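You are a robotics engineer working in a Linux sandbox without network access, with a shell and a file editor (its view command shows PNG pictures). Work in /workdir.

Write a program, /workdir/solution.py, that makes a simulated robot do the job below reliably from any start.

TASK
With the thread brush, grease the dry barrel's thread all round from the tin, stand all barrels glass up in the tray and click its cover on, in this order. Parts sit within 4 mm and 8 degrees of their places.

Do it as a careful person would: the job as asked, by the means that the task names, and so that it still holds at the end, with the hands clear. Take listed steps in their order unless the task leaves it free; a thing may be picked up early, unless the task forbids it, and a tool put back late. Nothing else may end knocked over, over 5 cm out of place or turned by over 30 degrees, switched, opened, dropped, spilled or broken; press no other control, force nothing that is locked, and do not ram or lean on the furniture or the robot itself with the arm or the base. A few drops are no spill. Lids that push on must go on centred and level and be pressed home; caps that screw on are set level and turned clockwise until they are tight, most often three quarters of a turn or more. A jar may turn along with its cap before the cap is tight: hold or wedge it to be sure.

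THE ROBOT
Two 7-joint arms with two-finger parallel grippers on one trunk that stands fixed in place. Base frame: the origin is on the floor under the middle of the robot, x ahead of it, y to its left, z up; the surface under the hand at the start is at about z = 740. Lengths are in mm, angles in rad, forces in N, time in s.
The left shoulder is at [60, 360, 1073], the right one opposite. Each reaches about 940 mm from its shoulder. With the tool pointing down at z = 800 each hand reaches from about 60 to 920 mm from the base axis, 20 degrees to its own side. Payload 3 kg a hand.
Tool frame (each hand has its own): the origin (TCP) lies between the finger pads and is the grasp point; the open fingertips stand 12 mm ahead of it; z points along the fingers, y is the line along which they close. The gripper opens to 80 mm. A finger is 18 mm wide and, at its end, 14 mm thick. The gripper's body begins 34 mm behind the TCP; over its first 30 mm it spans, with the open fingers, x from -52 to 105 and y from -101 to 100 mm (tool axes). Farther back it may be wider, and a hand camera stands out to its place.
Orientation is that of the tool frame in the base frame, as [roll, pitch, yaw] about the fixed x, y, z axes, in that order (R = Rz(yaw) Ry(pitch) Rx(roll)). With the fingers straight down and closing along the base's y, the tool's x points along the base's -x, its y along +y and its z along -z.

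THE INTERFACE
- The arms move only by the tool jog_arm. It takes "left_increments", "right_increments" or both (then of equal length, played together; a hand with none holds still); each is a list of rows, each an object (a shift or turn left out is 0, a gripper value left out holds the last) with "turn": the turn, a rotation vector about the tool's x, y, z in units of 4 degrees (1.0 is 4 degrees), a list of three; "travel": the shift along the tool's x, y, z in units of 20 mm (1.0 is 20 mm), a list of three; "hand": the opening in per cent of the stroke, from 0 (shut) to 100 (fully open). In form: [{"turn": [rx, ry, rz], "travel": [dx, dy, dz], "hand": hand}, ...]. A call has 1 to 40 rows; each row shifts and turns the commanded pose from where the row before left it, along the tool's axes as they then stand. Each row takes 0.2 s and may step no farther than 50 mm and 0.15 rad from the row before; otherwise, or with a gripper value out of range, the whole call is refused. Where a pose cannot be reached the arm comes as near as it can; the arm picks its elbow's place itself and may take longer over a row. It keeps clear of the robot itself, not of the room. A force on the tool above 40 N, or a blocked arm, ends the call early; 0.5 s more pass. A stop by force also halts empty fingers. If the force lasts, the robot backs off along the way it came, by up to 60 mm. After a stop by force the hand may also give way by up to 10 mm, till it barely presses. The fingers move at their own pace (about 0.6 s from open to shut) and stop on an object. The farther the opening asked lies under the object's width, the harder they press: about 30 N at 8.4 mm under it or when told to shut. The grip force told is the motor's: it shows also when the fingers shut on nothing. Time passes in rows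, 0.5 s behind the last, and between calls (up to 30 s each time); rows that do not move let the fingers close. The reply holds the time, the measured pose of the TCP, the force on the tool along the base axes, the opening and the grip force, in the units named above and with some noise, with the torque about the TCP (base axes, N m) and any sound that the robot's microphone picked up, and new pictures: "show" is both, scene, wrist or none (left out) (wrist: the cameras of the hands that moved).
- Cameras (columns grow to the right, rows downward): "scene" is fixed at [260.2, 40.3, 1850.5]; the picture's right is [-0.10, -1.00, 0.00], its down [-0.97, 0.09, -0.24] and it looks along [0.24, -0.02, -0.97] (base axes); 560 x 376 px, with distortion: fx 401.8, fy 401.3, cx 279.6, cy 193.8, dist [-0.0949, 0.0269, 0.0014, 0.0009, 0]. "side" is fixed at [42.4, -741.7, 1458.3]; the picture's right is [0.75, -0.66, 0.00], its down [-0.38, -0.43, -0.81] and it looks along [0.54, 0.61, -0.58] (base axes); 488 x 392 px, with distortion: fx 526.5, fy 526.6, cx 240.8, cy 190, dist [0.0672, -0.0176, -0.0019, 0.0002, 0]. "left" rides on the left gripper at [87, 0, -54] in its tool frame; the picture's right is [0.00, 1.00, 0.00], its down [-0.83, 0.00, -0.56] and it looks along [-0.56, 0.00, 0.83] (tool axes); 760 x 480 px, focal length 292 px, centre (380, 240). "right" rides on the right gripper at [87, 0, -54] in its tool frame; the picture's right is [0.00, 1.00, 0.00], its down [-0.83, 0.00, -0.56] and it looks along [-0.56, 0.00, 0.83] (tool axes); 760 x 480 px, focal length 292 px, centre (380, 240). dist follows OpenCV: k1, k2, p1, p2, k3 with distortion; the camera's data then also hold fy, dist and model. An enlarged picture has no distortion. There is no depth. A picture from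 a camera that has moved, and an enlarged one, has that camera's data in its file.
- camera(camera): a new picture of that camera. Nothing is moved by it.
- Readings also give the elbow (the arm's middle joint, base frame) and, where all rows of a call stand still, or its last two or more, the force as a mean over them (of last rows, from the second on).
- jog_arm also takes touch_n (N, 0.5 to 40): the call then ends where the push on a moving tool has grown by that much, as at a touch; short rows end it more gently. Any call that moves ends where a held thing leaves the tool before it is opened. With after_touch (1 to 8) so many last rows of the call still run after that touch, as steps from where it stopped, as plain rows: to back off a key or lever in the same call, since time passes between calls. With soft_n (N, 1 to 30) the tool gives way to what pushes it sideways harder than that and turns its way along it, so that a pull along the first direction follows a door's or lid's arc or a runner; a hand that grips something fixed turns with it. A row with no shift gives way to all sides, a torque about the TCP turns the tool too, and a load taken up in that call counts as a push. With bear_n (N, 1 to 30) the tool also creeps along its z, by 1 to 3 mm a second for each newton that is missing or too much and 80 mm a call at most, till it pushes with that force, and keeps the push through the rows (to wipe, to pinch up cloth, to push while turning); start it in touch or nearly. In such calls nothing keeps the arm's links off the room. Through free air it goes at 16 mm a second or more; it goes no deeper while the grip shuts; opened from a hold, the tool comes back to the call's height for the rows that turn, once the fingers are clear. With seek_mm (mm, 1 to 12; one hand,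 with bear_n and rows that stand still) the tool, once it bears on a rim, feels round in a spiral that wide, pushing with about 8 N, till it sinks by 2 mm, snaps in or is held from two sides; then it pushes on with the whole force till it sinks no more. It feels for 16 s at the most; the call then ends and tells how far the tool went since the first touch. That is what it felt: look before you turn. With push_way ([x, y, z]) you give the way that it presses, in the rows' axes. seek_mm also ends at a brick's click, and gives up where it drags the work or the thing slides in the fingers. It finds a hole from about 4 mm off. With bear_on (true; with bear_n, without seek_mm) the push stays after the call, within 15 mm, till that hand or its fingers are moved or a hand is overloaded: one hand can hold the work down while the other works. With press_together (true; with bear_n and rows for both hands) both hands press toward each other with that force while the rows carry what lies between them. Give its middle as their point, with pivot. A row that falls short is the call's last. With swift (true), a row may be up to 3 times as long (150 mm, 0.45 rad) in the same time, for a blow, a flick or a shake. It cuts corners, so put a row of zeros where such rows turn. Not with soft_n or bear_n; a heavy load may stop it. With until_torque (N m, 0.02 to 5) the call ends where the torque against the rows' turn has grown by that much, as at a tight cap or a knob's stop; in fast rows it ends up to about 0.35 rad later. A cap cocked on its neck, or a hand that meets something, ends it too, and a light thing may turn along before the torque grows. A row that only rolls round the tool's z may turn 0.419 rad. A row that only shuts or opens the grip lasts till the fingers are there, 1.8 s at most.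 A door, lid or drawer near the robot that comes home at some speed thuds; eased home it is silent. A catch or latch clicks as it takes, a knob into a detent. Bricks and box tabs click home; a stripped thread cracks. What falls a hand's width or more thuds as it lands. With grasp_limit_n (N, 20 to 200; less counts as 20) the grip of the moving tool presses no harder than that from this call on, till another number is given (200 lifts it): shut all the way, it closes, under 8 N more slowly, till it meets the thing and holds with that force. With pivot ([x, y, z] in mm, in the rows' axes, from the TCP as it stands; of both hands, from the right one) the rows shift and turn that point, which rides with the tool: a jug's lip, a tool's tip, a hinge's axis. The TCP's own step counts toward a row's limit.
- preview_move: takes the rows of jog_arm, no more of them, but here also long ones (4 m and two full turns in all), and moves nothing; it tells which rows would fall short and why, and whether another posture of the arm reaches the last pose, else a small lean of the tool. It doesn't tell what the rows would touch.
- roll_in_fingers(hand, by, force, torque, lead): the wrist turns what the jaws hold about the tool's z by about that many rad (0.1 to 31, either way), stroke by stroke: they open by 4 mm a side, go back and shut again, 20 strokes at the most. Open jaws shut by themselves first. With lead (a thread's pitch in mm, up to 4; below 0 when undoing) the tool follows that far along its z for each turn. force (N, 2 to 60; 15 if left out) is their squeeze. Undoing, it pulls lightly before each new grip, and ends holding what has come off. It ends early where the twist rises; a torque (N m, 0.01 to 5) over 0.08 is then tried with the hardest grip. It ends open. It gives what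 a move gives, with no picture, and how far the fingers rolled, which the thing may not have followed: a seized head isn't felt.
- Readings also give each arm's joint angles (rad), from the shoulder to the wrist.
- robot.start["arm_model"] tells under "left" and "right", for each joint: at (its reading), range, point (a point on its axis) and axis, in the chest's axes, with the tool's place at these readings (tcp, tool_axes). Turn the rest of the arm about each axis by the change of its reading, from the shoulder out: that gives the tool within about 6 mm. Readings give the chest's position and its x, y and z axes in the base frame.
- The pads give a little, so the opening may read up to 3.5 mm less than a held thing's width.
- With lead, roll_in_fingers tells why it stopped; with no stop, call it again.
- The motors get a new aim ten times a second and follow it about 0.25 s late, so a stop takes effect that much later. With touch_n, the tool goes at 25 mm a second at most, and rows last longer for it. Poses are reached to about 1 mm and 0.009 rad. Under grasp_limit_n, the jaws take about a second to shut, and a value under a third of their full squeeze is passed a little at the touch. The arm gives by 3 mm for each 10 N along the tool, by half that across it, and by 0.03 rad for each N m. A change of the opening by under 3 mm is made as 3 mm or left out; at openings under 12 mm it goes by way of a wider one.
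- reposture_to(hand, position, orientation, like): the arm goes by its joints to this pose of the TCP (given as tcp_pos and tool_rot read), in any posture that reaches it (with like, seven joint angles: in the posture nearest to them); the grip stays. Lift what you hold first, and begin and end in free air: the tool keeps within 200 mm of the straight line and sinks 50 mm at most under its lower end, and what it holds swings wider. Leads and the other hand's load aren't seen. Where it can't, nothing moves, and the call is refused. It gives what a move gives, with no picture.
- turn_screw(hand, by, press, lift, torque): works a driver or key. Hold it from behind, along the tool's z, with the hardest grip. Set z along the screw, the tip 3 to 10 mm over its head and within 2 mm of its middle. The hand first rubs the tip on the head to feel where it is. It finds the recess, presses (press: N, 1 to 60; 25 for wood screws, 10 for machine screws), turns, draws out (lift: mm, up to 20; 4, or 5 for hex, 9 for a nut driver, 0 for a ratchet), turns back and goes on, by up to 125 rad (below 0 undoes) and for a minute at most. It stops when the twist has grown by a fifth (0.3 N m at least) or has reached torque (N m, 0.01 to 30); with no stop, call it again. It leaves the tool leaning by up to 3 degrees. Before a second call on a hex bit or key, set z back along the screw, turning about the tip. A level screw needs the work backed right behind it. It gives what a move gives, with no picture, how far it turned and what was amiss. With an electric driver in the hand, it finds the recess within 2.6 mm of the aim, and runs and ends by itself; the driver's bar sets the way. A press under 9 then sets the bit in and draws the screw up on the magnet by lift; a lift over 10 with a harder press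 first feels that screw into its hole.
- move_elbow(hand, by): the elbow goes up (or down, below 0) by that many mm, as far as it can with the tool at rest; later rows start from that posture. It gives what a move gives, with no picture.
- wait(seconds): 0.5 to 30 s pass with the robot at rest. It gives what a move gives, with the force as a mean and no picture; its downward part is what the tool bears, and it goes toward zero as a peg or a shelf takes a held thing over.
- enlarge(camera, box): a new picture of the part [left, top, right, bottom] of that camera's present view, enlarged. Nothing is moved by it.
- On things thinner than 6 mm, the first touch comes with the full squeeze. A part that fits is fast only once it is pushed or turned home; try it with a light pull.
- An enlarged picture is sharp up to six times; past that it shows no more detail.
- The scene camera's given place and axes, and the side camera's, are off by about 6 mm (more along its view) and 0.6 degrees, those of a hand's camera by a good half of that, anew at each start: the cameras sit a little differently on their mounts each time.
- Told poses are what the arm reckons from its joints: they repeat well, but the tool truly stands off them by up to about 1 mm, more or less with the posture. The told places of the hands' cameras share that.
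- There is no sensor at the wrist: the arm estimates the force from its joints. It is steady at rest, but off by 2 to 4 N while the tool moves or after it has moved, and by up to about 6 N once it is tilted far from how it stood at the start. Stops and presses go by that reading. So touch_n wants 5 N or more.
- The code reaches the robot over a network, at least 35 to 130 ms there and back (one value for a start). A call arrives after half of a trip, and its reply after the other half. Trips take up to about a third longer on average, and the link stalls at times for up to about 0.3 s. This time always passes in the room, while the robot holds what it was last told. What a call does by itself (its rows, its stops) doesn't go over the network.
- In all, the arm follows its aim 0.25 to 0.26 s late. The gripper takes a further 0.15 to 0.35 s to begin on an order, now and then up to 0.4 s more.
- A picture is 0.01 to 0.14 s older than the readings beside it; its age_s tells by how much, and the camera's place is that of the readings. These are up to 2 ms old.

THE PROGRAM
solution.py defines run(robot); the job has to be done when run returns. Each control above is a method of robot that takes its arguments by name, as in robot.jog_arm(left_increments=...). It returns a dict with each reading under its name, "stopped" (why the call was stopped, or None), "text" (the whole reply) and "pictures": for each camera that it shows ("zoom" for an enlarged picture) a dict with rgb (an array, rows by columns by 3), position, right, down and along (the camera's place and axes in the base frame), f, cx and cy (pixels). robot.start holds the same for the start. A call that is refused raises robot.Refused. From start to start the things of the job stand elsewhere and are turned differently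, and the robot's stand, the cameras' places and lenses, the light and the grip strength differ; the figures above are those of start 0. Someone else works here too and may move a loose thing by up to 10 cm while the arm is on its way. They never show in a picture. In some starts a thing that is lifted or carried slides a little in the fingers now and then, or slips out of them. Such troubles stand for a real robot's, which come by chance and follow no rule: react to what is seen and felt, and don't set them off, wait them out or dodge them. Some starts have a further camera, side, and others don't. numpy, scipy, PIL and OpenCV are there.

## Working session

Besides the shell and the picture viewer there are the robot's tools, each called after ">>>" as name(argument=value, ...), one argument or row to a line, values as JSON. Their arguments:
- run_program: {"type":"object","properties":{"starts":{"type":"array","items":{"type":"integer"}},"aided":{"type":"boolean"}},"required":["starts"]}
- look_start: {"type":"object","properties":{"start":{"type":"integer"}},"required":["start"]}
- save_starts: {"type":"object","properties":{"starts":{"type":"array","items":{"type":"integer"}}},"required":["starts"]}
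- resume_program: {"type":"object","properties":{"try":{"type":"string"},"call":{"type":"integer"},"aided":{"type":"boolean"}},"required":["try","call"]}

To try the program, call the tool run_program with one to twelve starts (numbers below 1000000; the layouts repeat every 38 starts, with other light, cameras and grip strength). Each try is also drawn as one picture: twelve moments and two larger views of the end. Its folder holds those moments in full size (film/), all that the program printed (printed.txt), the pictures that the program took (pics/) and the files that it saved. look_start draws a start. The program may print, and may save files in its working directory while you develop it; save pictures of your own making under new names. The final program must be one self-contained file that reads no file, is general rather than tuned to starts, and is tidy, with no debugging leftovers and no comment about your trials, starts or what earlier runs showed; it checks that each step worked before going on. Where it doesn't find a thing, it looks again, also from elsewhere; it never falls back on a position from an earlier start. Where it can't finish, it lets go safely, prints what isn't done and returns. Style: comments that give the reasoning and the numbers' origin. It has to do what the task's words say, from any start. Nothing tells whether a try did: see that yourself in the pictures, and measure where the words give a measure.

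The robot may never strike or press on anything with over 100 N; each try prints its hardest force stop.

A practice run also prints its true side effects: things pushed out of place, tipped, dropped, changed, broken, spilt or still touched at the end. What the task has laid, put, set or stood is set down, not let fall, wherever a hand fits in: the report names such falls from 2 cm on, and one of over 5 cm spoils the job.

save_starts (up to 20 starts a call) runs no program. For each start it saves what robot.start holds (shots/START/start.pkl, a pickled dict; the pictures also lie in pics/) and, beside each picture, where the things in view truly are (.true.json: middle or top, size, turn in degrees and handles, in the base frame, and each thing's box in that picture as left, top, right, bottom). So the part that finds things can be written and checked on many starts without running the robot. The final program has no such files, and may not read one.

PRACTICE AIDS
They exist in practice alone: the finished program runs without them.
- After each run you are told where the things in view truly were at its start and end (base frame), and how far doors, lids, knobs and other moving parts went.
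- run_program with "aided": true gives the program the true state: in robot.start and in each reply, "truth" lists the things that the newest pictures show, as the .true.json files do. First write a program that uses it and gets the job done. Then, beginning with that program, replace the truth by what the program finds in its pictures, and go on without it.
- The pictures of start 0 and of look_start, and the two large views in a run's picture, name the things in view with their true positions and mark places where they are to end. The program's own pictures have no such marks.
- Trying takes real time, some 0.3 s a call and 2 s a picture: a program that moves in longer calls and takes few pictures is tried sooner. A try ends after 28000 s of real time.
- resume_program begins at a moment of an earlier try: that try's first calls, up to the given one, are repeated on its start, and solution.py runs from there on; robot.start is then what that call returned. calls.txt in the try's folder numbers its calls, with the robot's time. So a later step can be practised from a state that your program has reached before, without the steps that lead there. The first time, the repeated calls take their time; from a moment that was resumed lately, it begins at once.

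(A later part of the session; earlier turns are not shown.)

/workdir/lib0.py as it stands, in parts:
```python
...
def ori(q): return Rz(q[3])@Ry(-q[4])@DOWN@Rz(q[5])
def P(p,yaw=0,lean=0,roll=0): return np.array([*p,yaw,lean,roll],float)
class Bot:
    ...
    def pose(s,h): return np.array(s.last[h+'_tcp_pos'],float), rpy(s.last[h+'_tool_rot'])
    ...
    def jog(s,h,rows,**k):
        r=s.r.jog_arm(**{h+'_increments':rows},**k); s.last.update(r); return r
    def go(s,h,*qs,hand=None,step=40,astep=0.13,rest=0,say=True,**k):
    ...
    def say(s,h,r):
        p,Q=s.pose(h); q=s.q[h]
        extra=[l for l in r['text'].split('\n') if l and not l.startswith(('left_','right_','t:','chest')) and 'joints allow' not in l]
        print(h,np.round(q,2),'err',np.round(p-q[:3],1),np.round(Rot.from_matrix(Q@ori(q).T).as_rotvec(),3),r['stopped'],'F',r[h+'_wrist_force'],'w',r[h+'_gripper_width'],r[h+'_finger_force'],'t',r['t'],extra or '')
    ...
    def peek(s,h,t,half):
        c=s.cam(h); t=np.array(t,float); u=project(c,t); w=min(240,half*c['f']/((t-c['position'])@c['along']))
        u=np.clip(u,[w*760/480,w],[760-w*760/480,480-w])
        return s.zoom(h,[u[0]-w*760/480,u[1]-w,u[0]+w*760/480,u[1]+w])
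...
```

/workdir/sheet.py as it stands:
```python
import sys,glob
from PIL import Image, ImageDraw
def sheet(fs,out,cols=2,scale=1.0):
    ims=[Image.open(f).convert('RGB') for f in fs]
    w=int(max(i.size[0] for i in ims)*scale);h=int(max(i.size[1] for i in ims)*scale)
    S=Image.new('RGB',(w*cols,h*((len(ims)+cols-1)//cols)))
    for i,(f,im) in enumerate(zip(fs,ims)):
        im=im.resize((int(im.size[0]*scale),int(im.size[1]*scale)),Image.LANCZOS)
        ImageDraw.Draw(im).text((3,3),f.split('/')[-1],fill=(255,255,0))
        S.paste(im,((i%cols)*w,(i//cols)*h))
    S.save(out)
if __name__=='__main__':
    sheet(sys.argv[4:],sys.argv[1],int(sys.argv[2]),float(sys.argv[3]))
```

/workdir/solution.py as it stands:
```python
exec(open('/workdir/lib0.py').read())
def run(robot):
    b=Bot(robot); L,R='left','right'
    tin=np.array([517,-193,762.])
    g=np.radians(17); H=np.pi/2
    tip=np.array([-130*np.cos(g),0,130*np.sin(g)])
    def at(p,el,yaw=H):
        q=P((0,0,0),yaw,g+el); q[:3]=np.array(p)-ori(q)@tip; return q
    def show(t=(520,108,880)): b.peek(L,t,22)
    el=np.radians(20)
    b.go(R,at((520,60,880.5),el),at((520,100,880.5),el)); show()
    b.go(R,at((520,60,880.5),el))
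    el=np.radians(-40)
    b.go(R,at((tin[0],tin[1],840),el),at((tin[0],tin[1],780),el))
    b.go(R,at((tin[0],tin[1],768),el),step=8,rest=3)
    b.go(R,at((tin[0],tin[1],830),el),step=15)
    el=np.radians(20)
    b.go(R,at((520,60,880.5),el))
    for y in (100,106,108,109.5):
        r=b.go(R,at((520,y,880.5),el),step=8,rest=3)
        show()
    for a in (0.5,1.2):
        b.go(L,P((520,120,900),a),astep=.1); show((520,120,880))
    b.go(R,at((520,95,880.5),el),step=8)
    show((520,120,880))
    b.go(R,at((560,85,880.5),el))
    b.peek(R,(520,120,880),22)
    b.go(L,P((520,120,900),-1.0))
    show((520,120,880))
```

View /workdir/view/a.png

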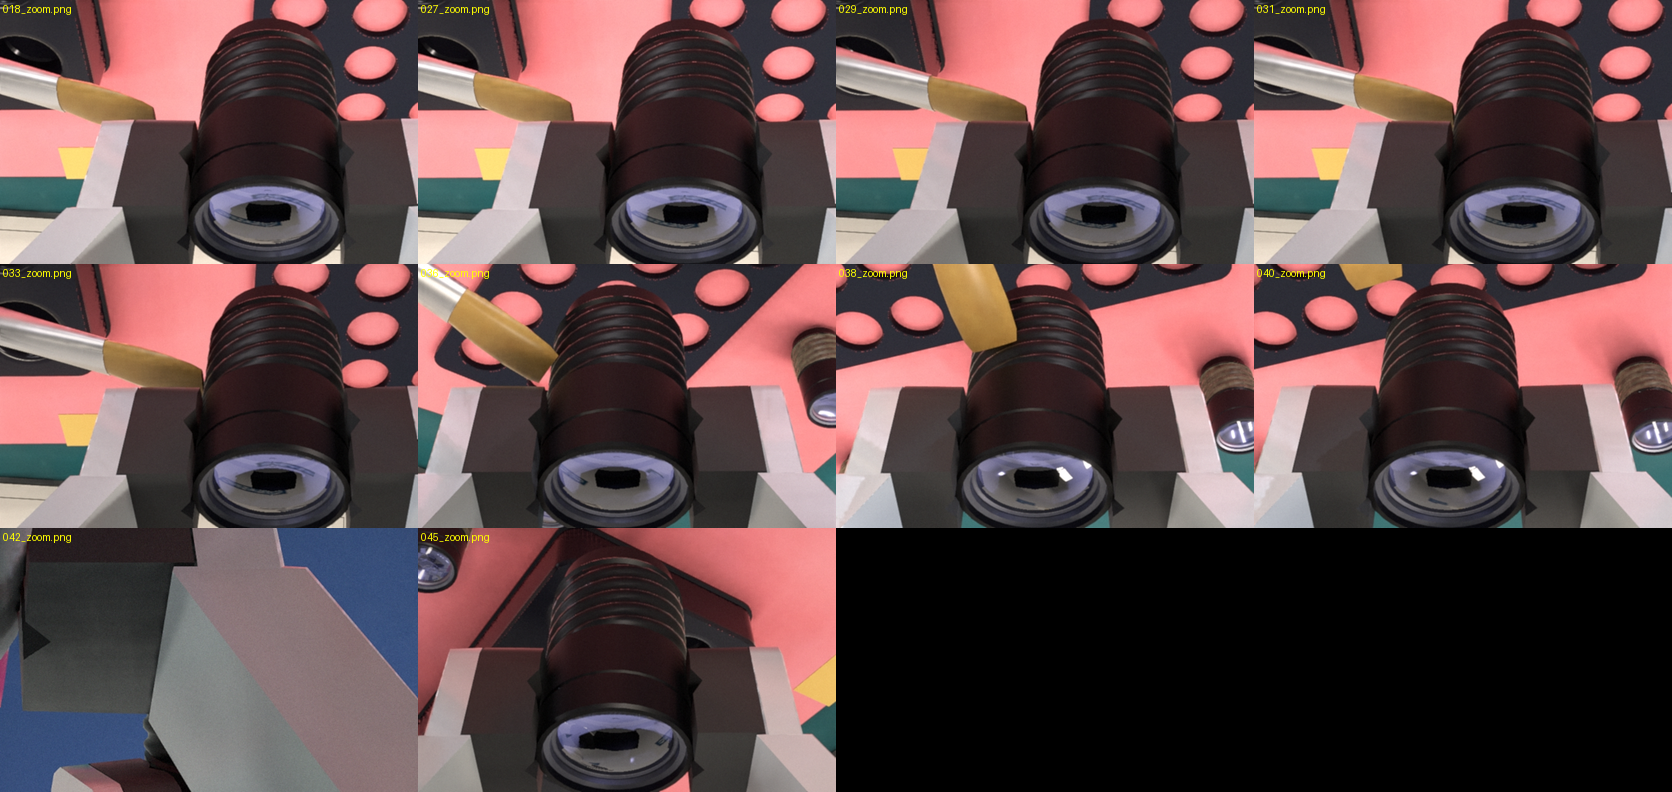

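```bash
cd /workdir; sed -i 's/tin\[1\],768)/tin[1],766)/; s/for y in (100,106,108,109.5)/for y in (100,106,107.5,109)/' solution.py; sed -i 's/    b.go(R,at((560,85,880.5),el))/    b.go(R,at((520,75,850),el))/' solution.py
```

```text
(no output)
```

>>> resume_program(
  try="runs/007_start0",
  call=11,
  aided=true,
)

```text
start 0: the program ran to its end; ended at 51 s after 25 calls; force stops 0; side effects: tu dry is still touched; picture: runs/009_start0/film.png
truly, at the start (base frame, mm): thread brush middle [420.0, -95.0, 774.0], turned 90.0 degrees; dry barrel middle [692.0, -39.0, 770.0], turned -128.0 degrees; small blister tray middle [590.0, -45.0, 763.0], turned -90.0 degrees; finished barrel middle [427.0, 76.0, 770.0], turned 19.0 degrees; finished barrel middle [493.0, 280.0, 770.0], turned -170.0 degrees; finished barrel middle [499.0, 26.0, 770.0], turned -10.0 degrees; finished barrel middle [677.0, 278.0, 770.0], turned -40.0 degrees; finished barrel middle [476.0, -104.0, 770.0], turned -99.0 degrees; finished barrel middle [708.0, 184.0, 770.0], turned -34.0 degrees; finished barrel middle [586.0, 253.0, 770.0], turned -30.0 degrees; small clear cover middle [575.0, -422.0, 762.0], turned 80.0 degrees; grease tin middle [517.0, -193.0, 762.0], turned -81.0 degrees; lot hole plate middle [575.0, 165.0, 754.0], turned -94.0 degrees; tray leaflet middle [860.0, 80.0, 873.0], turned -96.0 degrees
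truly, at the end (base frame, mm): thread brush middle [521.0, -24.0, 816.0], turned 90.0 degrees; dry barrel middle [520.0, 119.0, 885.0], turned 176.0 degrees; small blister tray middle [590.0, -45.0, 763.0], turned -90.0 degrees; finished barrel middle [427.0, 76.0, 770.0], turned 19.0 degrees; finished barrel middle [493.0, 280.0, 770.0], turned -170.0 degrees; finished barrel middle [499.0, 26.0, 770.0], turned -10.0 degrees; finished barrel middle [677.0, 278.0, 770.0], turned -40.0 degrees; finished barrel middle [476.0, -104.0, 770.0], turned -99.0 degrees; finished barrel middle [708.0, 184.0, 770.0], turned -34.0 degrees; finished barrel middle [586.0, 253.0, 770.0], turned -30.0 degrees; small clear cover middle [575.0, -422.0, 762.0], turned 80.0 degrees; grease tin middle [517.0, -193.0, 762.0], turned -81.0 degrees; lot hole plate middle [575.0, 165.0, 754.0], turned -94.0 degrees; tray leaflet middle [860.0, 80.0, 873.0], turned -96.0 degrees
right [520.   -22.16 836.04   1.57   0.65   0.  ] err [0.5 0.5 0.4] [ 0.005  0.003 -0.002] None F [0.0, 0.8, -0.6] w 7.5 29.5 t 24.2 
right [520.   -62.16 836.04   1.57   0.65   0.  ] err [ 0.3 -0.   1. ] [ 0.005  0.003 -0.003] None F [0.1, 1.1, -0.4] w 7.5 30.1 t 25.2 
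right [ 517.   -292.59  863.56    1.57   -0.4     0.  ] err [ 0.7 -0.2  0.4] [ 0.003 -0.001 -0.003] None F [-1.1, -0.4, -0.8] w 7.5 29.9 t 28.1 
right [ 517.   -292.59  849.56    1.57   -0.4     0.  ] err [ 0.5 -0.3  0.9] [ 0.005 -0.001 -0.005] None F [0.5, 0.1, -0.4] w 7.5 30.0 t 29.6 
right [ 517.   -292.59  913.56    1.57   -0.4     0.  ] err [0.9 0.1 0.6] [ 0.003 -0.    -0.003] None F [-1.0, 0.4, -2.3] w 7.5 30.0 t 31.2 
right [520.   -62.16 836.04   1.57   0.65   0.  ] err [0.4 0.7 1.2] [ 0.    -0.004 -0.005] None F [0.5, 0.6, -0.5] w 7.5 30.0 t 33.8 
right [520.   -22.16 836.04   1.57   0.65   0.  ] err [0.1 0.3 0.9] [-0.002 -0.004 -0.006] None F [-0.2, -0.3, -1.6] w 7.5 30.0 t 36.0 
right [520.   -16.16 836.04   1.57   0.65   0.  ] err [ 0.7 -0.2  0.8] [-0.002 -0.004 -0.006] None F [-0.5, -0.2, -1.5] w 7.5 30.1 t 37.5 
right [520.   -14.66 836.04   1.57   0.65   0.  ] err [0.1 0.4 0.9] [-0.002 -0.003 -0.004] None F [-0.1, -0.1, -1.8] w 7.5 30.2 t 39.0 
right [520.   -13.16 836.04   1.57   0.65   0.  ] err [ 0.7 -0.3  1. ] [ 0.    -0.004 -0.005] None F [0.2, -3.1, -2.3] w 7.5 29.5 t 40.5 
left [520.  120.  900.    0.5   0.    0. ] err [-0.1  0.7  0.5] [0.    0.003 0.003] None F [-2.0, 2.2, 2.1] w 22.8 30.2 t 42.3 
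left [520.  120.  900.    1.2   0.    0. ] err [0.2 0.6 0.4] [-0.001 -0.001  0.005] None F [-2.3, 1.4, 0.8] w 22.8 29.1 t 44.4 
right [520.   -27.16 836.04   1.57   0.65   0.  ] err [ 0.8 -0.1  1.5] [-0.002 -0.003 -0.005] None F [0.3, 1.4, -1.9] w 7.5 29.6 t 45.5 
right [520.   -47.16 805.54   1.57   0.65   0.  ] err [0.9 0.7 1.4] [-0.002 -0.004 -0.005] None F [-0.8, 0.3, -0.5] w 7.5 29.8 t 46.5 
left [520. 120. 900.  -1.   0.   0.] err [0.2 0.1 0.2] [-0.001  0.001  0.001] None F [-1.9, -0.9, 0.5] w 22.8 29.9 t 50.6
```

```bash
cd /workdir; d=$(ls -d runs/*/ | tail -1); echo $d; cat $d/printed.txt | cut -c1-330 | head -5; python3 sheet.py view/a.png 4 0.55 $(ls $d/pics/*zoom.png | tail -10)
```

```text
runs/009_start0/
right [520.   -22.16 836.04   1.57   0.65   0.  ] err [0.5 0.5 0.4] [ 0.005  0.003 -0.002] None F [0.0, 0.8, -0.6] w 7.5 29.5 t 24.2 
right [520.   -62.16 836.04   1.57   0.65   0.  ] err [ 0.3 -0.   1. ] [ 0.005  0.003 -0.003] None F [0.1, 1.1, -0.4] w 7.5 30.1 t 25.2 
right [ 517.   -292.59  863.56    1.57   -0.4     0.  ] err [ 0.7 -0.2  0.4] [ 0.003 -0.001 -0.003] None F [-1.1, -0.4, -0.8] w 7.5 29.9 t 28.1 
right [ 517.   -292.59  849.56    1.57   -0.4     0.  ] err [ 0.5 -0.3  0.9] [ 0.005 -0.001 -0.005] None F [0.5, 0.1, -0.4] w 7.5 30.0 t 29.6 
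right [ 517.   -292.59  913.56    1.57   -0.4     0.  ] err [0.9 0.1 0.6] [ 0.003 -0.    -0.003] None F [-1.0, 0.4, -2.3] w 7.5 30.0 t 31.2 
```

View /workdir/view/a.png

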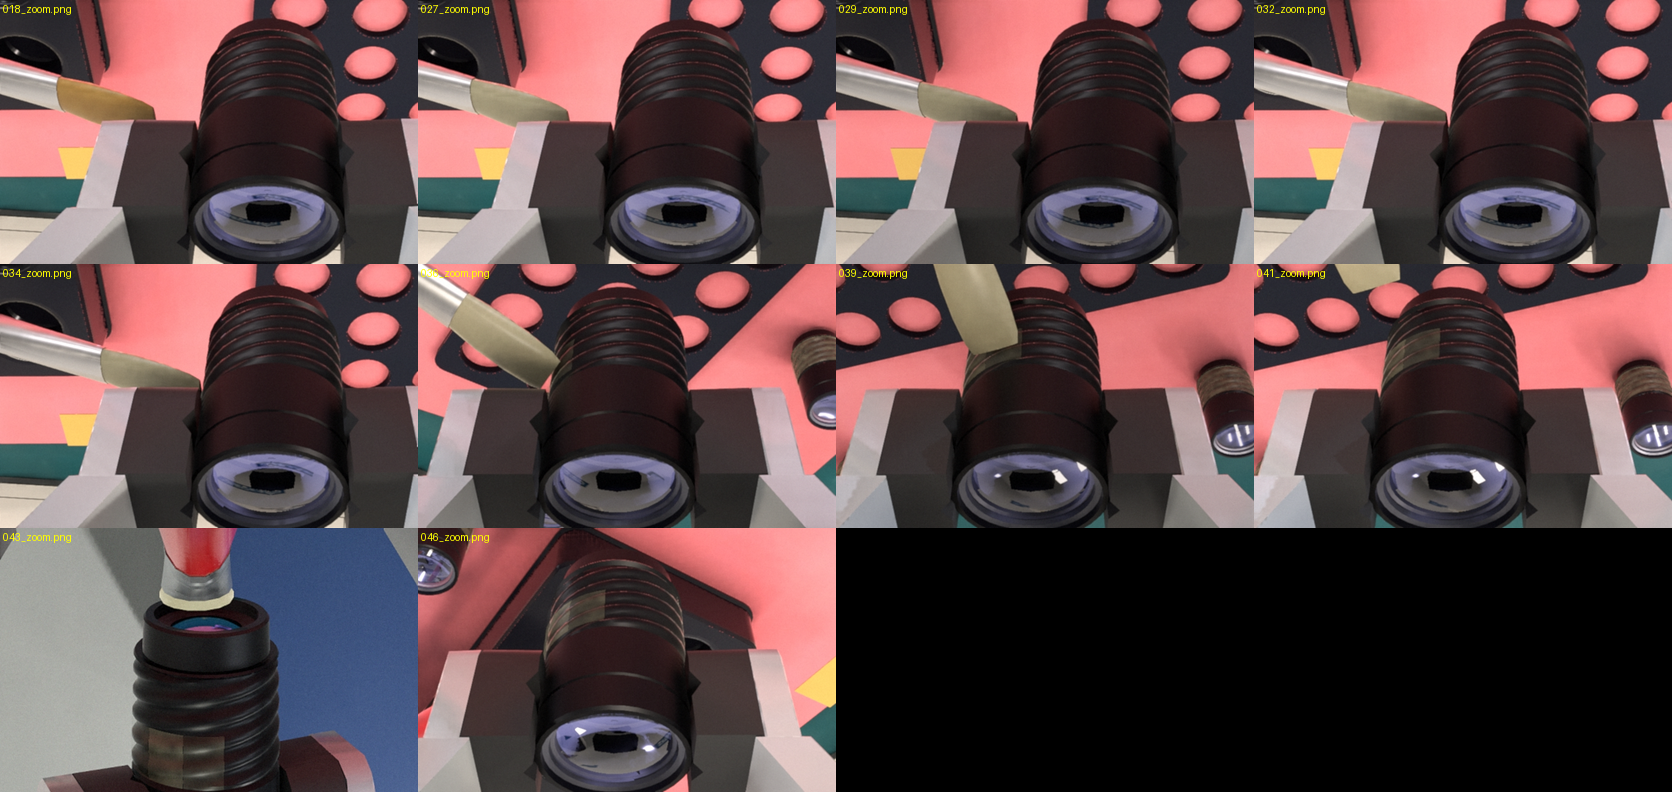

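```bash
cd /workdir
cat > solution.py <<'E'
exec(open('/workdir/lib0.py').read())
def run(robot):
    b=Bot(robot); L,R='left','right'
    tin=np.array([517,-193,762.])
    g=np.radians(17); H=np.pi/2
    tip=np.array([-130*np.cos(g),0,130*np.sin(g)])
    def at(p,el,yaw=H):
        q=P((0,0,0),yaw,g+el); q[:3]=np.array(p)-ori(q)@tip; return q
    def show(t=(520,116,880)): b.peek(L,t,18)
    def dip():
        el=np.radians(-40)
        b.go(R,at((520,60,875),np.radians(20)),at((tin[0],tin[1],840),el),at((tin[0],tin[1],780),el),say=False)
        b.go(R,at((tin[0],tin[1],765.5),el),step=8,rest=3)
        b.go(R,at((tin[0],tin[1],830),el),step=15,say=False)
        b.go(R,at((520,60,875),np.radians(20)),say=False)
    dip()
    el=np.radians(20)
    b.go(L,P((520,120,900),1.3))
    def one(z,y,astep):
        b.go(R,at((520,100,z),el),say=False)
        b.go(R,at((520,y,z),el),step=4,rest=2)
        b.go(L,P((520,120,900),-3.9),astep=astep)
        b.go(L,P((520,120,900),1.3),astep=astep)
        b.go(R,at((520,98,z),el),step=8,say=False)
        show()
    one(874,106.5,.14)
    one(874,109,.14)
    one(874,109,.14)
    one(874,109,.14)
    one(881,109,.14)
    one(881,109,.14)
    dip()
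    one(881,109,.14)
    one(874,109,.14)
    b.go(R,at((520,80,850),el))
    for a in (1.3,-0.2,-1.7,-3.2):
        b.go(L,P((520,120,900),a),say=False)
        b.peek(R,(520,120,880),16)
E
```

```text
(no output)
```

>>> resume_program(
  try="runs/007_start0",
  call=11,
  aided=true,
)

```text
start 0: the program ran to its end; ended at 214 s after 66 calls; force stops 0; side effects: tu dry is still touched; picture: runs/010_start0/film.png
truly, at the start (base frame, mm): thread brush middle [420.0, -95.0, 774.0], turned 90.0 degrees; dry barrel middle [692.0, -39.0, 770.0], turned -128.0 degrees; small blister tray middle [590.0, -45.0, 763.0], turned -90.0 degrees; finished barrel middle [427.0, 76.0, 770.0], turned 19.0 degrees; finished barrel middle [493.0, 280.0, 770.0], turned -170.0 degrees; finished barrel middle [499.0, 26.0, 770.0], turned -10.0 degrees; finished barrel middle [677.0, 278.0, 770.0], turned -40.0 degrees; finished barrel middle [476.0, -104.0, 770.0], turned -99.0 degrees; finished barrel middle [708.0, 184.0, 770.0], turned -34.0 degrees; finished barrel middle [586.0, 253.0, 770.0], turned -30.0 degrees; small clear cover middle [575.0, -422.0, 762.0], turned 80.0 degrees; grease tin middle [517.0, -193.0, 762.0], turned -81.0 degrees; lot hole plate middle [575.0, 165.0, 754.0], turned -94.0 degrees; tray leaflet middle [860.0, 80.0, 873.0], turned -96.0 degrees
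truly, at the end (base frame, mm): thread brush middle [521.0, -20.0, 816.0], turned 90.0 degrees; dry barrel middle [519.0, 119.0, 885.0], turned 50.0 degrees; small blister tray middle [590.0, -45.0, 763.0], turned -90.0 degrees; finished barrel middle [427.0, 76.0, 770.0], turned 19.0 degrees; finished barrel middle [493.0, 280.0, 770.0], turned -170.0 degrees; finished barrel middle [499.0, 26.0, 770.0], turned -10.0 degrees; finished barrel middle [677.0, 278.0, 770.0], turned -40.0 degrees; finished barrel middle [476.0, -104.0, 770.0], turned -99.0 degrees; finished barrel middle [708.0, 184.0, 770.0], turned -34.0 degrees; finished barrel middle [586.0, 253.0, 770.0], turned -30.0 degrees; small clear cover middle [575.0, -422.0, 762.0], turned 80.0 degrees; grease tin middle [517.0, -193.0, 762.0], turned -81.0 degrees; lot hole plate middle [575.0, 165.0, 754.0], turned -94.0 degrees; tray leaflet middle [860.0, 80.0, 873.0], turned -96.0 degrees
err [-0.4 -0.1  0.5] [-0.002 -0.001  0.008] None F [-1.7, 0.8, 0.9] w 22.8 30.0 t 84.8 
left [520.  120.  900.    1.3   0.    0. ] err [-0.5 -0.2  0.4] [-0.001 -0.003 -0.001] None F [-1.2, 0.3, 1.0] w 22.8 30.0 t 93.0 
right [520.   -13.16 829.54   1.57   0.65   0.  ] err [0.1 0.1 0.6] [ 0.002  0.001 -0.004] None F [0.2, -0.3, -0.8] w 7.5 30.4 t 96.5 
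left [520.  120.  900.   -3.9   0.    0. ] err [-0.3 -0.2  0.6] [0.002 0.001 0.004] None F [-1.0, 1.0, 2.8] w 22.8 29.4 t 104.7 
left [520.  120.  900.    1.3   0.    0. ] err [-0.1 -0.3  0.4] [ 0.001 -0.002 -0.005] None F [-2.1, 1.7, 1.1] w 22.8 30.1 t 112.9 
right [520.   -13.16 836.54   1.57   0.65   0.  ] err [0.8 0.4 1.3] [ 0.002  0.001 -0.004] None F [1.6, 0.5, -2.1] w 7.5 30.3 t 116.5 
left [520.  120.  900.   -3.9   0.    0. ] err [-0.7 -0.4  0.4] [-0.001  0.001  0.006] None F [-1.2, -0.5, 0.1] w 22.8 29.7 t 124.7 
left [520.  120.  900.    1.3   0.    0. ] err [-0.2 -0.5  0.7] [ 0.002  0.001 -0.001] None F [-1.1, -0.5, 0.0] w 22.8 29.8 t 132.9 
right [520.   -13.16 836.54   1.57   0.65   0.  ] err [0.5 0.3 0.9] [ 0.     0.001 -0.004] None F [0.0, -1.1, -0.3] w 7.5 30.1 t 136.4 
left [520.  120.  900.   -3.9   0.    0. ] err [-0.6 -0.1  0.4] [ 0.001 -0.001  0.006] None F [-2.8, -0.9, -0.6] w 22.8 29.8 t 144.6 
left [520.  120.  900.    1.3   0.    0. ] err [-0.2  0.1  0.1] [-0.006 -0.002 -0.003] None F [-1.3, 0.5, 3.5] w 22.8 30.3 t 152.8 
right [ 517.   -292.59  849.06    1.57   -0.4     0.  ] err [ 0.1 -0.2  0.6] [ 0.002 -0.001  0.002] None F [-0.5, -0.6, 0.3] w 7.5 29.9 t 158.7 
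right [520.   -13.16 836.54   1.57   0.65   0.  ] err [0.5 0.1 0.8] [ 0.003 -0.001 -0.003] None F [0.8, -0.2, -0.8] w 7.5 30.1 t 165.4 
left [520.  120.  900.   -3.9   0.    0. ] err [-0.5  0.2  0.7] [-0.    -0.003  0.001] None F [-1.2, 0.5, 0.8] w 22.8 30.2 t 173.7 
left [520.  120.  900.    1.3   0.    0. ] err [-0.3 -0.7  0.4] [-0.002  0.001  0.002] None F [-3.0, 0.1, -0.4] w 22.8 29.3 t 181.9 
right [520.   -13.16 829.54   1.57   0.65   0.  ] err [0.5 0.5 1.3] [ 0.003 -0.001 -0.003] None F [0.8, 1.2, -0.9] w 7.5 29.6 t 185.4 
left [520.  120.  900.   -3.9   0.    0. ] err [-0.7 -0.2  0.3] [-0.003 -0.     0.008] None F [-1.4, -0.8, 0.6] w 22.8 29.8 t 193.6 
left [520.  120.  900.    1.3   0.    0. ] err [-0.5 -0.4  0.6] [ 0.     0.002 -0.001] None F [-3.1, 1.1, 0.3] w 22.8 30.3 t 201.9 
right [520.   -42.16 805.54   1.57   0.65   0.  ] err [0.5 0.9 1.1] [ 0.003 -0.001 -0.001] None F [-0.1, 1.3, -0.8] w 7.5 30.0 t 203.9
```

```bash
cd /workdir; d=$(ls -d runs/*/ | tail -1); echo $d; cat $d/printed.txt | cut -c1-330 | head -8; python3 sheet.py view/a.png 4 0.55 $(ls $d/pics/*zoom.png | tail -12)
```

```text
runs/010_start0/
right [ 517.   -292.59  849.06    1.57   -0.4     0.  ] err [0.2 0.2 1.2] [ 0.001 -0.003 -0.006] None F [-0.8, -0.9, 0.4] w 7.5 29.6 t 27.6 
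left [520.  120.  900.    1.3   0.    0. ] err [-0.4 -0.3  0.1] [ 0.     0.    -0.001] None F [-2.4, 0.5, 1.8] w 22.8 29.7 t 34.3 
right [520.   -15.66 829.54   1.57   0.65   0.  ] err [0.5 0.5 0.9] [-0.002  0.001 -0.006] None F [1.4, 0.0, -2.2] w 7.5 29.8 t 36.7 
left [520.  120.  900.   -3.9   0.    0. ] err [-0.8 -0.3  0.6] [-0.002 -0.004  0.002] None F [-3.2, 0.2, 1.0] w 22.8 29.6 t 44.9 
left [520.  120.  900.    1.3   0.    0. ] err [-0.5 -0.5  0.3] [-0.003 -0.003 -0.004] None F [-2.1, -0.6, 0.2] w 22.8 30.0 t 53.1 
right [520.   -13.16 829.54   1.57   0.65   0.  ] err [ 0.5 -0.   0.6] [-0.002  0.001 -0.006] None F [1.1, -0.4, -0.7] w 7.5 30.5 t 56.7 
left [520.  120.  900.   -3.9   0.    0. ] err [-0.5 -0.3  0.4] [ 0.001 -0.004  0.008] None F [-3.6, -0.7, 2.1] w 22.8 30.5 t 64.9 
left [520.  120.  900.    1.3   0.    0. ] err [-0.2 -0.2  0.4] [-0.002 -0.    -0.003] None F [-1.8, -0.9, 0.7] w 22.8 30.4 t 73.1 
```

View /workdir/view/a.png

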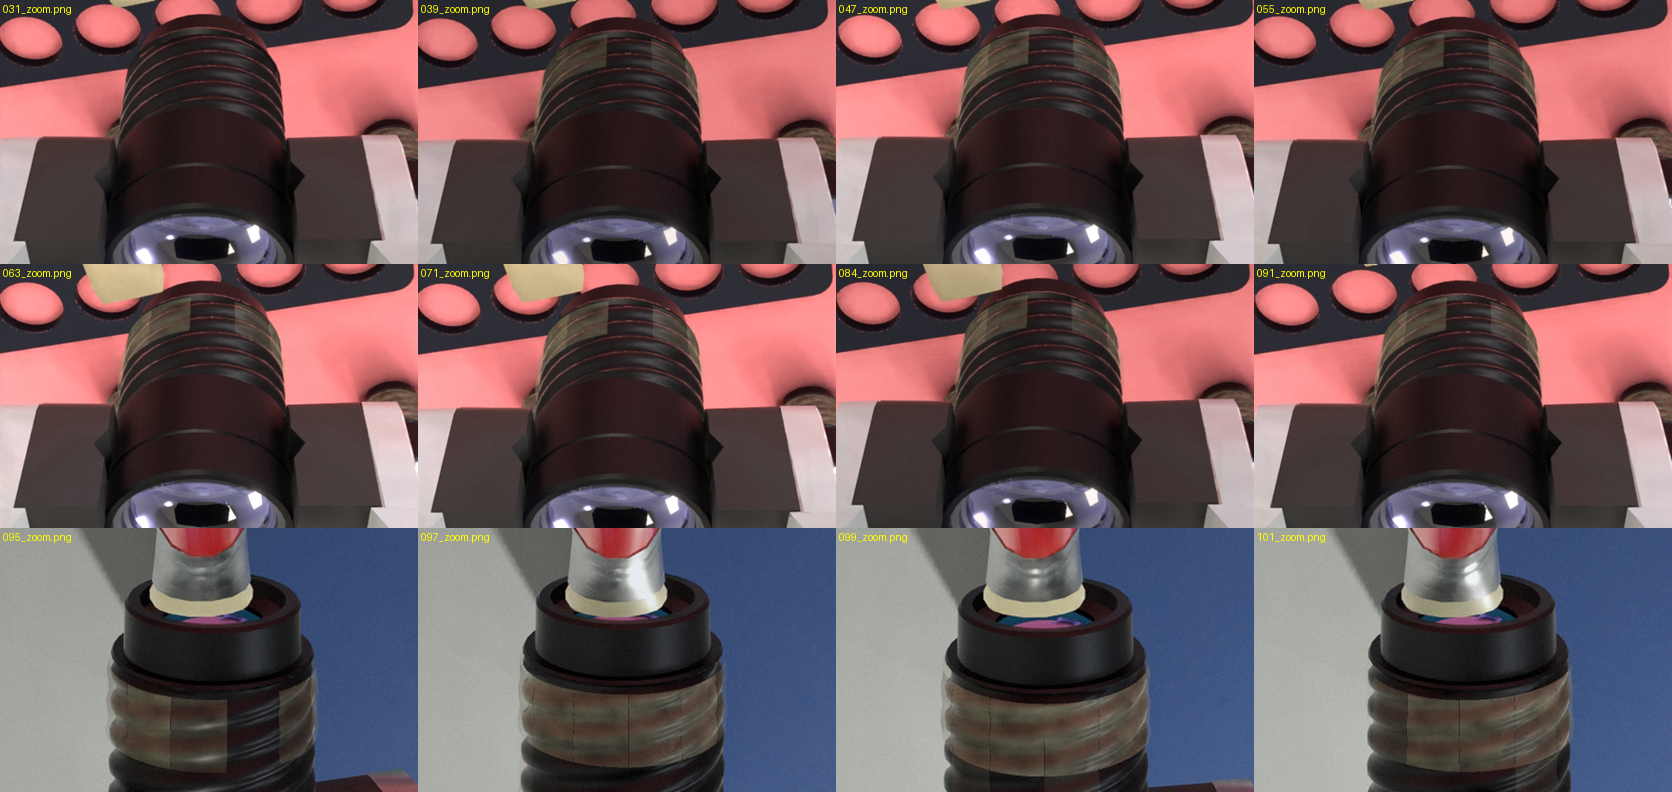

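```bash
cd /workdir
cat > solution.py <<'E'
exec(open('/workdir/lib0.py').read())
def run(robot):
    b=Bot(robot); L,R='left','right'
    T={t['name']:t for t in robot.start['truth']}
    d=np.array(T['dry barrel']['centre']); br=np.array(T['thread brush']['centre']); tin=np.array(T['grease tin']['centre'])
    b.go(R,P((450,-250,950)),say=False)
    b.go(L,P((600,100,950)),P((d[0],d[1],840)),hand=40,say=False)
    b.go(L,P((d[0],d[1],785.5)),step=15,rest=1)
    b.go(L,P((d[0],d[1],785.5)),hand=0,rest=3)
    W=np.array([520,120,870.]); foot=W[2]-34.5
    b.go(L,P((d[0],d[1],870)),P(W),step=25,say=False)
    g=np.radians(22); H=np.pi/2
    gp=br+[0,-35,0]
    b.go(R,P(gp+[0,0,70],H,g),hand=28,say=False)
    b.go(R,P(gp,H,g),step=15,rest=1,say=False)
    b.go(R,P(gp,H,g),hand=0,rest=3)
    b.go(R,P(gp+[0,0,70],H,g),step=20,say=False)
    tip=np.array([-140*np.cos(g),0,140*np.sin(g)])
    def at(p,el,yaw=H):
        q=P((0,0,0),yaw,g+el); q[:3]=np.array(p)-ori(q)@tip; return q
    el=np.radians(-45)
    b.go(R,at((tin[0],tin[1],820),el),at((tin[0],tin[1],780),el),say=False)
    b.go(R,at((tin[0],tin[1],765.5),el),step=8,rest=3)
    b.go(R,at((tin[0],tin[1],830),el),step=15,say=False)
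    el=np.radians(10)
    def near(gap,h,yaw): return at(np.array([W[0],W[1],foot+h])-(12+gap)*np.array([np.cos(yaw),np.sin(yaw),0]),el,yaw)
    b.go(R,near(50,10,H),near(8,10,H),rest=1)
    b.peek(L,(520,95,foot+10),25)
    b.go(L,P(W,1.35),say=False)
    def one(h,yaw,to):
        b.go(R,near(10,h,yaw),say=False)
        b.go(R,near(1,h,yaw),step=5,rest=2)
        way=ori(b.q[R]).T@[np.cos(yaw),np.sin(yaw),0]
        r=b.jog(R,[{}]*6,bear_n=3,bear_on=True,push_way=way.tolist()); b.say(R,r)
        for k in (.5,1):
            r=b.go(L,P(W,b.q[L][3]+(to-b.q[L][3])*k),astep=.11,say=False); b.say(R,r)
        b.cmd[R]=b.pose(R)
        b.go(R,near(10,h,yaw),step=8,rest=1)
    one(9,H+.6,-3.95); one(16,H+.6,1.35); b.go(R,near(10,16,H),say=False)
    one(16,H-.6,-3.95); one(9,H-.6,1.35)
    b.go(R,near(10,10,H),near(25,-30,H))
    for a in (1.3,-0.2,-1.7,-3.2):
        b.go(L,P(W,a),say=False)
        b.peek(R,(520,120,foot+12),16)
    b.go(L,P(W,0),say=False)
    b.go(R,near(8,10,H),rest=1)
    b.peek(L,(520,95,foot+10),25)
    b.go(R,near(60,10,H),P(gp+[0,0,70],H,g),say=False)
    b.go(R,P(gp+[0,0,1],H,g),step=10,rest=1)
    b.go(R,P(gp+[0,0,1],H,g),hand=28,rest=3)
    b.go(R,P(gp+[0,0,70],H,g),P((450,-300,950)),say=False)
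    pk=np.array([590-22.5,-45+67.5])
    b.go(L,P((*pk,830),-0.78),rest=1)
    robot.camera(camera=L)
    b.go(L,P((*pk,800),-0.78),step=10,rest=1)
    b.go(L,P((*pk,780),-0.78),step=4,touch_n=6)
    b.go(L,P(b.pose(L)[0],-0.78),hand=34,rest=3)
    b.go(L,P((*pk,860),-0.78),step=15)
    b.peek(L,(*pk,775),40)
E
```

```text
(no output)
```

>>> run_program(
  starts=[0],
  aided=true,
)

```text
start 0: the program ran to its end; ended at 137 s after 63 calls; force stops 0; side effects: none; picture: runs/011_start0/film.png
truly, at the start (base frame, mm): thread brush middle [420.0, -95.0, 774.0], turned 90.0 degrees; dry barrel middle [692.0, -39.0, 770.0], turned -128.0 degrees; small blister tray middle [590.0, -45.0, 763.0], turned -90.0 degrees; finished barrel middle [427.0, 76.0, 770.0], turned 19.0 degrees; finished barrel middle [493.0, 280.0, 770.0], turned -170.0 degrees; finished barrel middle [499.0, 26.0, 770.0], turned -10.0 degrees; finished barrel middle [677.0, 278.0, 770.0], turned -40.0 degrees; finished barrel middle [476.0, -104.0, 770.0], turned -99.0 degrees; finished barrel middle [708.0, 184.0, 770.0], turned -34.0 degrees; finished barrel middle [586.0, 253.0, 770.0], turned -30.0 degrees; small clear cover middle [575.0, -422.0, 762.0], turned 80.0 degrees; grease tin middle [517.0, -193.0, 762.0], turned -81.0 degrees; lot hole plate middle [575.0, 165.0, 754.0], turned -94.0 degrees; tray leaflet middle [860.0, 80.0, 873.0], turned -96.0 degrees
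truly, at the end (base frame, mm): thread brush middle [421.0, -100.0, 774.0], turned 90.0 degrees; dry barrel middle [567.0, 23.0, 774.0], turned -168.0 degrees; small blister tray middle [590.0, -45.0, 763.0], turned -90.0 degrees; finished barrel middle [427.0, 76.0, 770.0], turned 19.0 degrees; finished barrel middle [493.0, 280.0, 770.0], turned -170.0 degrees; finished barrel middle [499.0, 26.0, 770.0], turned -10.0 degrees; finished barrel middle [677.0, 278.0, 770.0], turned -40.0 degrees; finished barrel middle [476.0, -104.0, 770.0], turned -99.0 degrees; finished barrel middle [708.0, 184.0, 770.0], turned -34.0 degrees; finished barrel middle [586.0, 253.0, 770.0], turned -30.0 degrees; small clear cover middle [575.0, -422.0, 762.0], turned 80.0 degrees; lot hole plate middle [575.0, 165.0, 754.0], turned -94.0 degrees; grease tin middle [517.0, -193.0, 762.0], turned -81.0 degrees; tray leaflet middle [860.0, 80.0, 873.0], turned -96.0 degrees
7   0.56   0.  ] err [ 6.1 13.8 -0.6] [-0.006  0.001  0.021] None F [-3.0, 1.4, -2.4] w 8.5 29.8 t 82.5 
right [429.73 -11.95 827.19   0.97   0.56   0.  ] err [2.4 0.1 0.5] [ 0.004 -0.004 -0.016] None F [0.4, 0.7, -1.5] w 7.5 30.4 t 84.1 
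right [434.81  -4.52 820.19   0.97   0.56   0.  ] err [ 2.4 -0.3  0.4] [ 0.004 -0.004 -0.016] None F [-0.8, 0.7, -1.8] w 7.5 30.3 t 86.3 
right [434.81  -4.52 820.19   0.97   0.56   0.  ] err [5.6 4.4 0. ] [ 0.004 -0.004 -0.016] None F [-2.0, -0.1, -2.3] w 7.5 29.6 t 88.1 
right [434.81  -4.52 820.19   0.97   0.56   0.  ] err [16.6 16.1  0.6] [ 0.005 -0.002 -0.036] None F [3.9, -1.4, -0.7] w 7.8 29.3 t 93.7 
right [434.81  -4.52 820.19   0.97   0.56   0.  ] err [16.2 16.5  0.9] [ 0.004 -0.002 -0.034] None F [4.7, -1.8, -0.9] w 7.8 30.4 t 99.3 
right [429.73 -11.95 820.19   0.97   0.56   0.  ] err [-0.7  0.6 -0.7] [0.001 0.001 0.02 ] None F [0.5, 0.7, -1.1] w 7.5 29.6 t 101.1 
right [520.   -54.87 781.19   1.57   0.56   0.  ] err [-0.6  2.3 -0.1] [ 0.001 -0.     0.015] None F [-0.6, 0.2, 0.2] w 7.5 29.8 t 103.1 
right [520.   -37.87 821.19   1.57   0.56   0.  ] err [-0.3  1.3 -0.9] [0.    0.001 0.017] None F [0.3, -0.8, -1.7] w 7.5 29.9 t 120.1 
right [ 420.   -130.    775.      1.57    0.38    0.  ] err [ 0.9  0.3 -0.3] [-0.003 -0.001  0.015] None F [-0.7, -0.1, 0.1] w 7.5 30.0 t 124.0 
right [ 420.   -130.    775.      1.57    0.38    0.  ] err [ 0.9  0.3 -0.3] [-0.003 -0.001  0.015] None F [-0.8, 0.1, -0.3] w 27.5 0.1 t 125.8 
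left [567.5   22.5  830.    -0.78   0.     0.  ] err [-0.6 -0.3 -0.1] [-0.003  0.003  0.001] None F [-2.0, 1.0, 1.0] w 22.8 29.8 t 131.4 
left [567.5   22.5  800.    -0.78   0.     0.  ] err [-0.4 -0.4  1.8] [-0.001  0.001  0.001] None F [-3.7, -0.5, 6.1] w 22.8 29.8 t 133.0 
left [567.5   22.5  780.    -0.78   0.     0.  ] err [-0.4 -0.4 21.7] [-0.004 -0.002  0.001] stopped in row 2 (left hand): the force on the tool changed by as much as was asked; the commanded pose now lies on the row's line, as far along as the tool got F [-2.4, -1.1, 2.4] w 22.8 30.1 t 134.0 ["stopped in row 2 (left hand): the force on the tool changed by as much as was asked; the commanded pose now lies on the row's line, as far along as the tool got"]
left [567.1   22.1  801.7   -0.78   0.     0.  ] err [ 0.  -0.1  0.1] [ 0.005 -0.003  0.001] None F [-1.6, -1.2, 1.7] w 34.0 0.1 t 135.4 
left [567.5   22.5  860.    -0.78   0.     0.  ] err [-0.1  0.3  0. ] [ 0.004 -0.001  0.001] None F [-1.6, 0.6, -1.4] w 34.0 0.0 t 136.8
```

```bash
cd /workdir; d=$(ls -d runs/*/ | tail -1); echo $d; cat $d/printed.txt | cut -c1-300 | head -24; python3 sheet.py view/a.png 4 0.55 $(ls $d/pics/*.png | grep -v 000_)
```

```text
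runs/011_start0/
left [692.  -39.  785.5   0.    0.    0. ] err [-0.6  0.   0.9] [ 0.     0.002 -0.001] None F [-2.2, 0.8, 1.4] w 40.1 0.1 t 6.6 
left [692.  -39.  785.5   0.    0.    0. ] err [-0.7  0.   0.9] [ 0.     0.002 -0.001] None F [-2.3, 0.7, 1.4] w 22.8 30.5 t 8.4 
right [ 420.   -130.    774.      1.57    0.38    0.  ] err [ 0.3  0.2 -0.2] [ 0.002 -0.001 -0.   ] None F [1.6, 0.6, -0.6] w 7.5 29.9 t 18.6 
right [ 517.   -291.99  864.49    1.57   -0.4     0.  ] err [0.9 0.7 0.6] [ 0.005 -0.001  0.002] None F [-1.4, 0.1, 0.1] w 7.5 29.3 t 23.9 
right [520.   -37.87 821.19   1.57   0.56   0.  ] err [ 0.5  1.1 -0.1] [-0.004 -0.001  0.003] None F [-0.1, -1.0, -1.1] w 7.5 29.8 t 28.4 
right [605.19  -4.52 820.19   2.17   0.56   0.  ] err [ 0.7  0.3 -0.2] [-0.005  0.001  0.001] None F [0.9, 0.6, 0.2] w 7.5 30.2 t 34.3 
right [605.19  -4.52 820.19   2.17   0.56   0.  ] err [-0.8  3.4 -0.3] [-0.005  0.001 -0.001] None F [2.5, -2.1, -0.1] w 7.5 30.4 t 36.1 
right [605.19  -4.52 820.19   2.17   0.56   0.  ] err [-1.3  2.4  0.1] [-0.003  0.002  0.005] None F [1.6, -2.3, -1.7] w 7.5 30.0 t 41.7 
right [605.19  -4.52 820.19   2.17   0.56   0.  ] err [-0.7  3.1  0.1] [-0.003  0.002  0.003] None F [1.6, -1.6, -0.9] w 7.5 29.8 t 47.3 
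right [610.27 -11.95 820.19   2.17   0.56   0.  ] err [-1.9  1.5 -0.3] [ 0.005 -0.001  0.002] None F [0.1, 1.5, 0.3] w 7.5 30.0 t 48.5 
right [605.19  -4.52 827.19   2.17   0.56   0.  ] err [-1.4  1.1 -0.3] [ 0.005 -0.001  0.002] None F [0.6, 1.2, 0.8] w 7.5 30.0 t 50.7 
right [605.19  -4.52 827.19   2.17   0.56   0.  ] err [-2.5  3.1 -0.5] [ 0.003 -0.002 -0.001] None F [3.1, -2.6, 0.8] w 7.5 29.8 t 52.5 
right [605.19  -4.52 827.19   2.17   0.56   0.  ] err [-1.1  2.  -0.3] [ 0.005 -0.001 -0.005] None F [3.0, -1.2, 0.0] w 7.5 30.2 t 58.1 
right [605.19  -4.52 827.19   2.17   0.56   0.  ] err [-2.3  2.8 -0.4] [ 0.005 -0.001 -0.003] None F [2.4, -3.0, -0.3] w 7.5 30.3 t 63.7 
right [610.27 -11.95 827.19   2.17   0.56   0.  ] err [-0.7  0.1 -0.4] [-0.004  0.001  0.001] None F [-0.8, 1.1, -0.2] w 7.5 30.1 t 64.9 
right [434.81  -4.52 827.19   0.97   0.56   0.  ] err [-1.2 -0.4 -0.3] [-0.003  0.002  0.003] None F [-0.3, -0.5, -0.8] w 7.5 29.6 t 69.5 
right [434.81  -4.52 827.19   0.97   0.56   0.  ] err [1.2 2.6 0. ] [-0.001  0.001  0.001] None F [-1.4, -2.1, -1.6] w 7.5 29.7 t 71.3 
right [434.81  -4.52 827.19   0.97   0.56   0.  ] err [ 0.1  2.8 -0.7] [-0.003 -0.002  0.014] None F [-3.2, -1.6, -0.8] w 7.5 29.9 t 76.9 
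right [434.81  -4.52 827.19   0.97   0.56   0.  ] err [ 6.1 13.8 -0.6] [-0.006  0.001  0.021] None F [-3.0, 1.4, -2.4] w 8.5 29.8 t 82.5 
right [429.73 -11.95 827.19   0.97   0.56   0.  ] err [2.4 0.1 0.5] [ 0.004 -0.004 -0.016] None F [0.4, 0.7, -1.5] w 7.5 30.4 t 84.1 
right [434.81  -4.52 820.19   0.97   0.56   0.  ] err [ 2.4 -0.3  0.4] [ 0.004 -0.004 -0.016] None F [-0.8, 0.7, -1.8] w 7.5 30.3 t 86.3 
right [434.81  -4.52 820.19   0.97   0.56   0.  ] err [5.6 4.4 0. ] [ 0.004 -0.004 -0.016] None F [-2.0, -0.1, -2.3] w 7.5 29.6 t 88.1 
right [434.81  -4.52 820.19   0.97   0.56   0.  ] err [16.6 16.1  0.6] [ 0.005 -0.002 -0.036] None F [3.9, -1.4, -0.7] w 7.8 29.3 t 93.7 
right [434.81  -4.52 820.19   0.97   0.56   0.  ] err [16.2 16.5  0.9] [ 0.004 -0.002 -0.034] None F [4.7, -1.8, -0.9] w 7.8 30.4 t 99.3 
```

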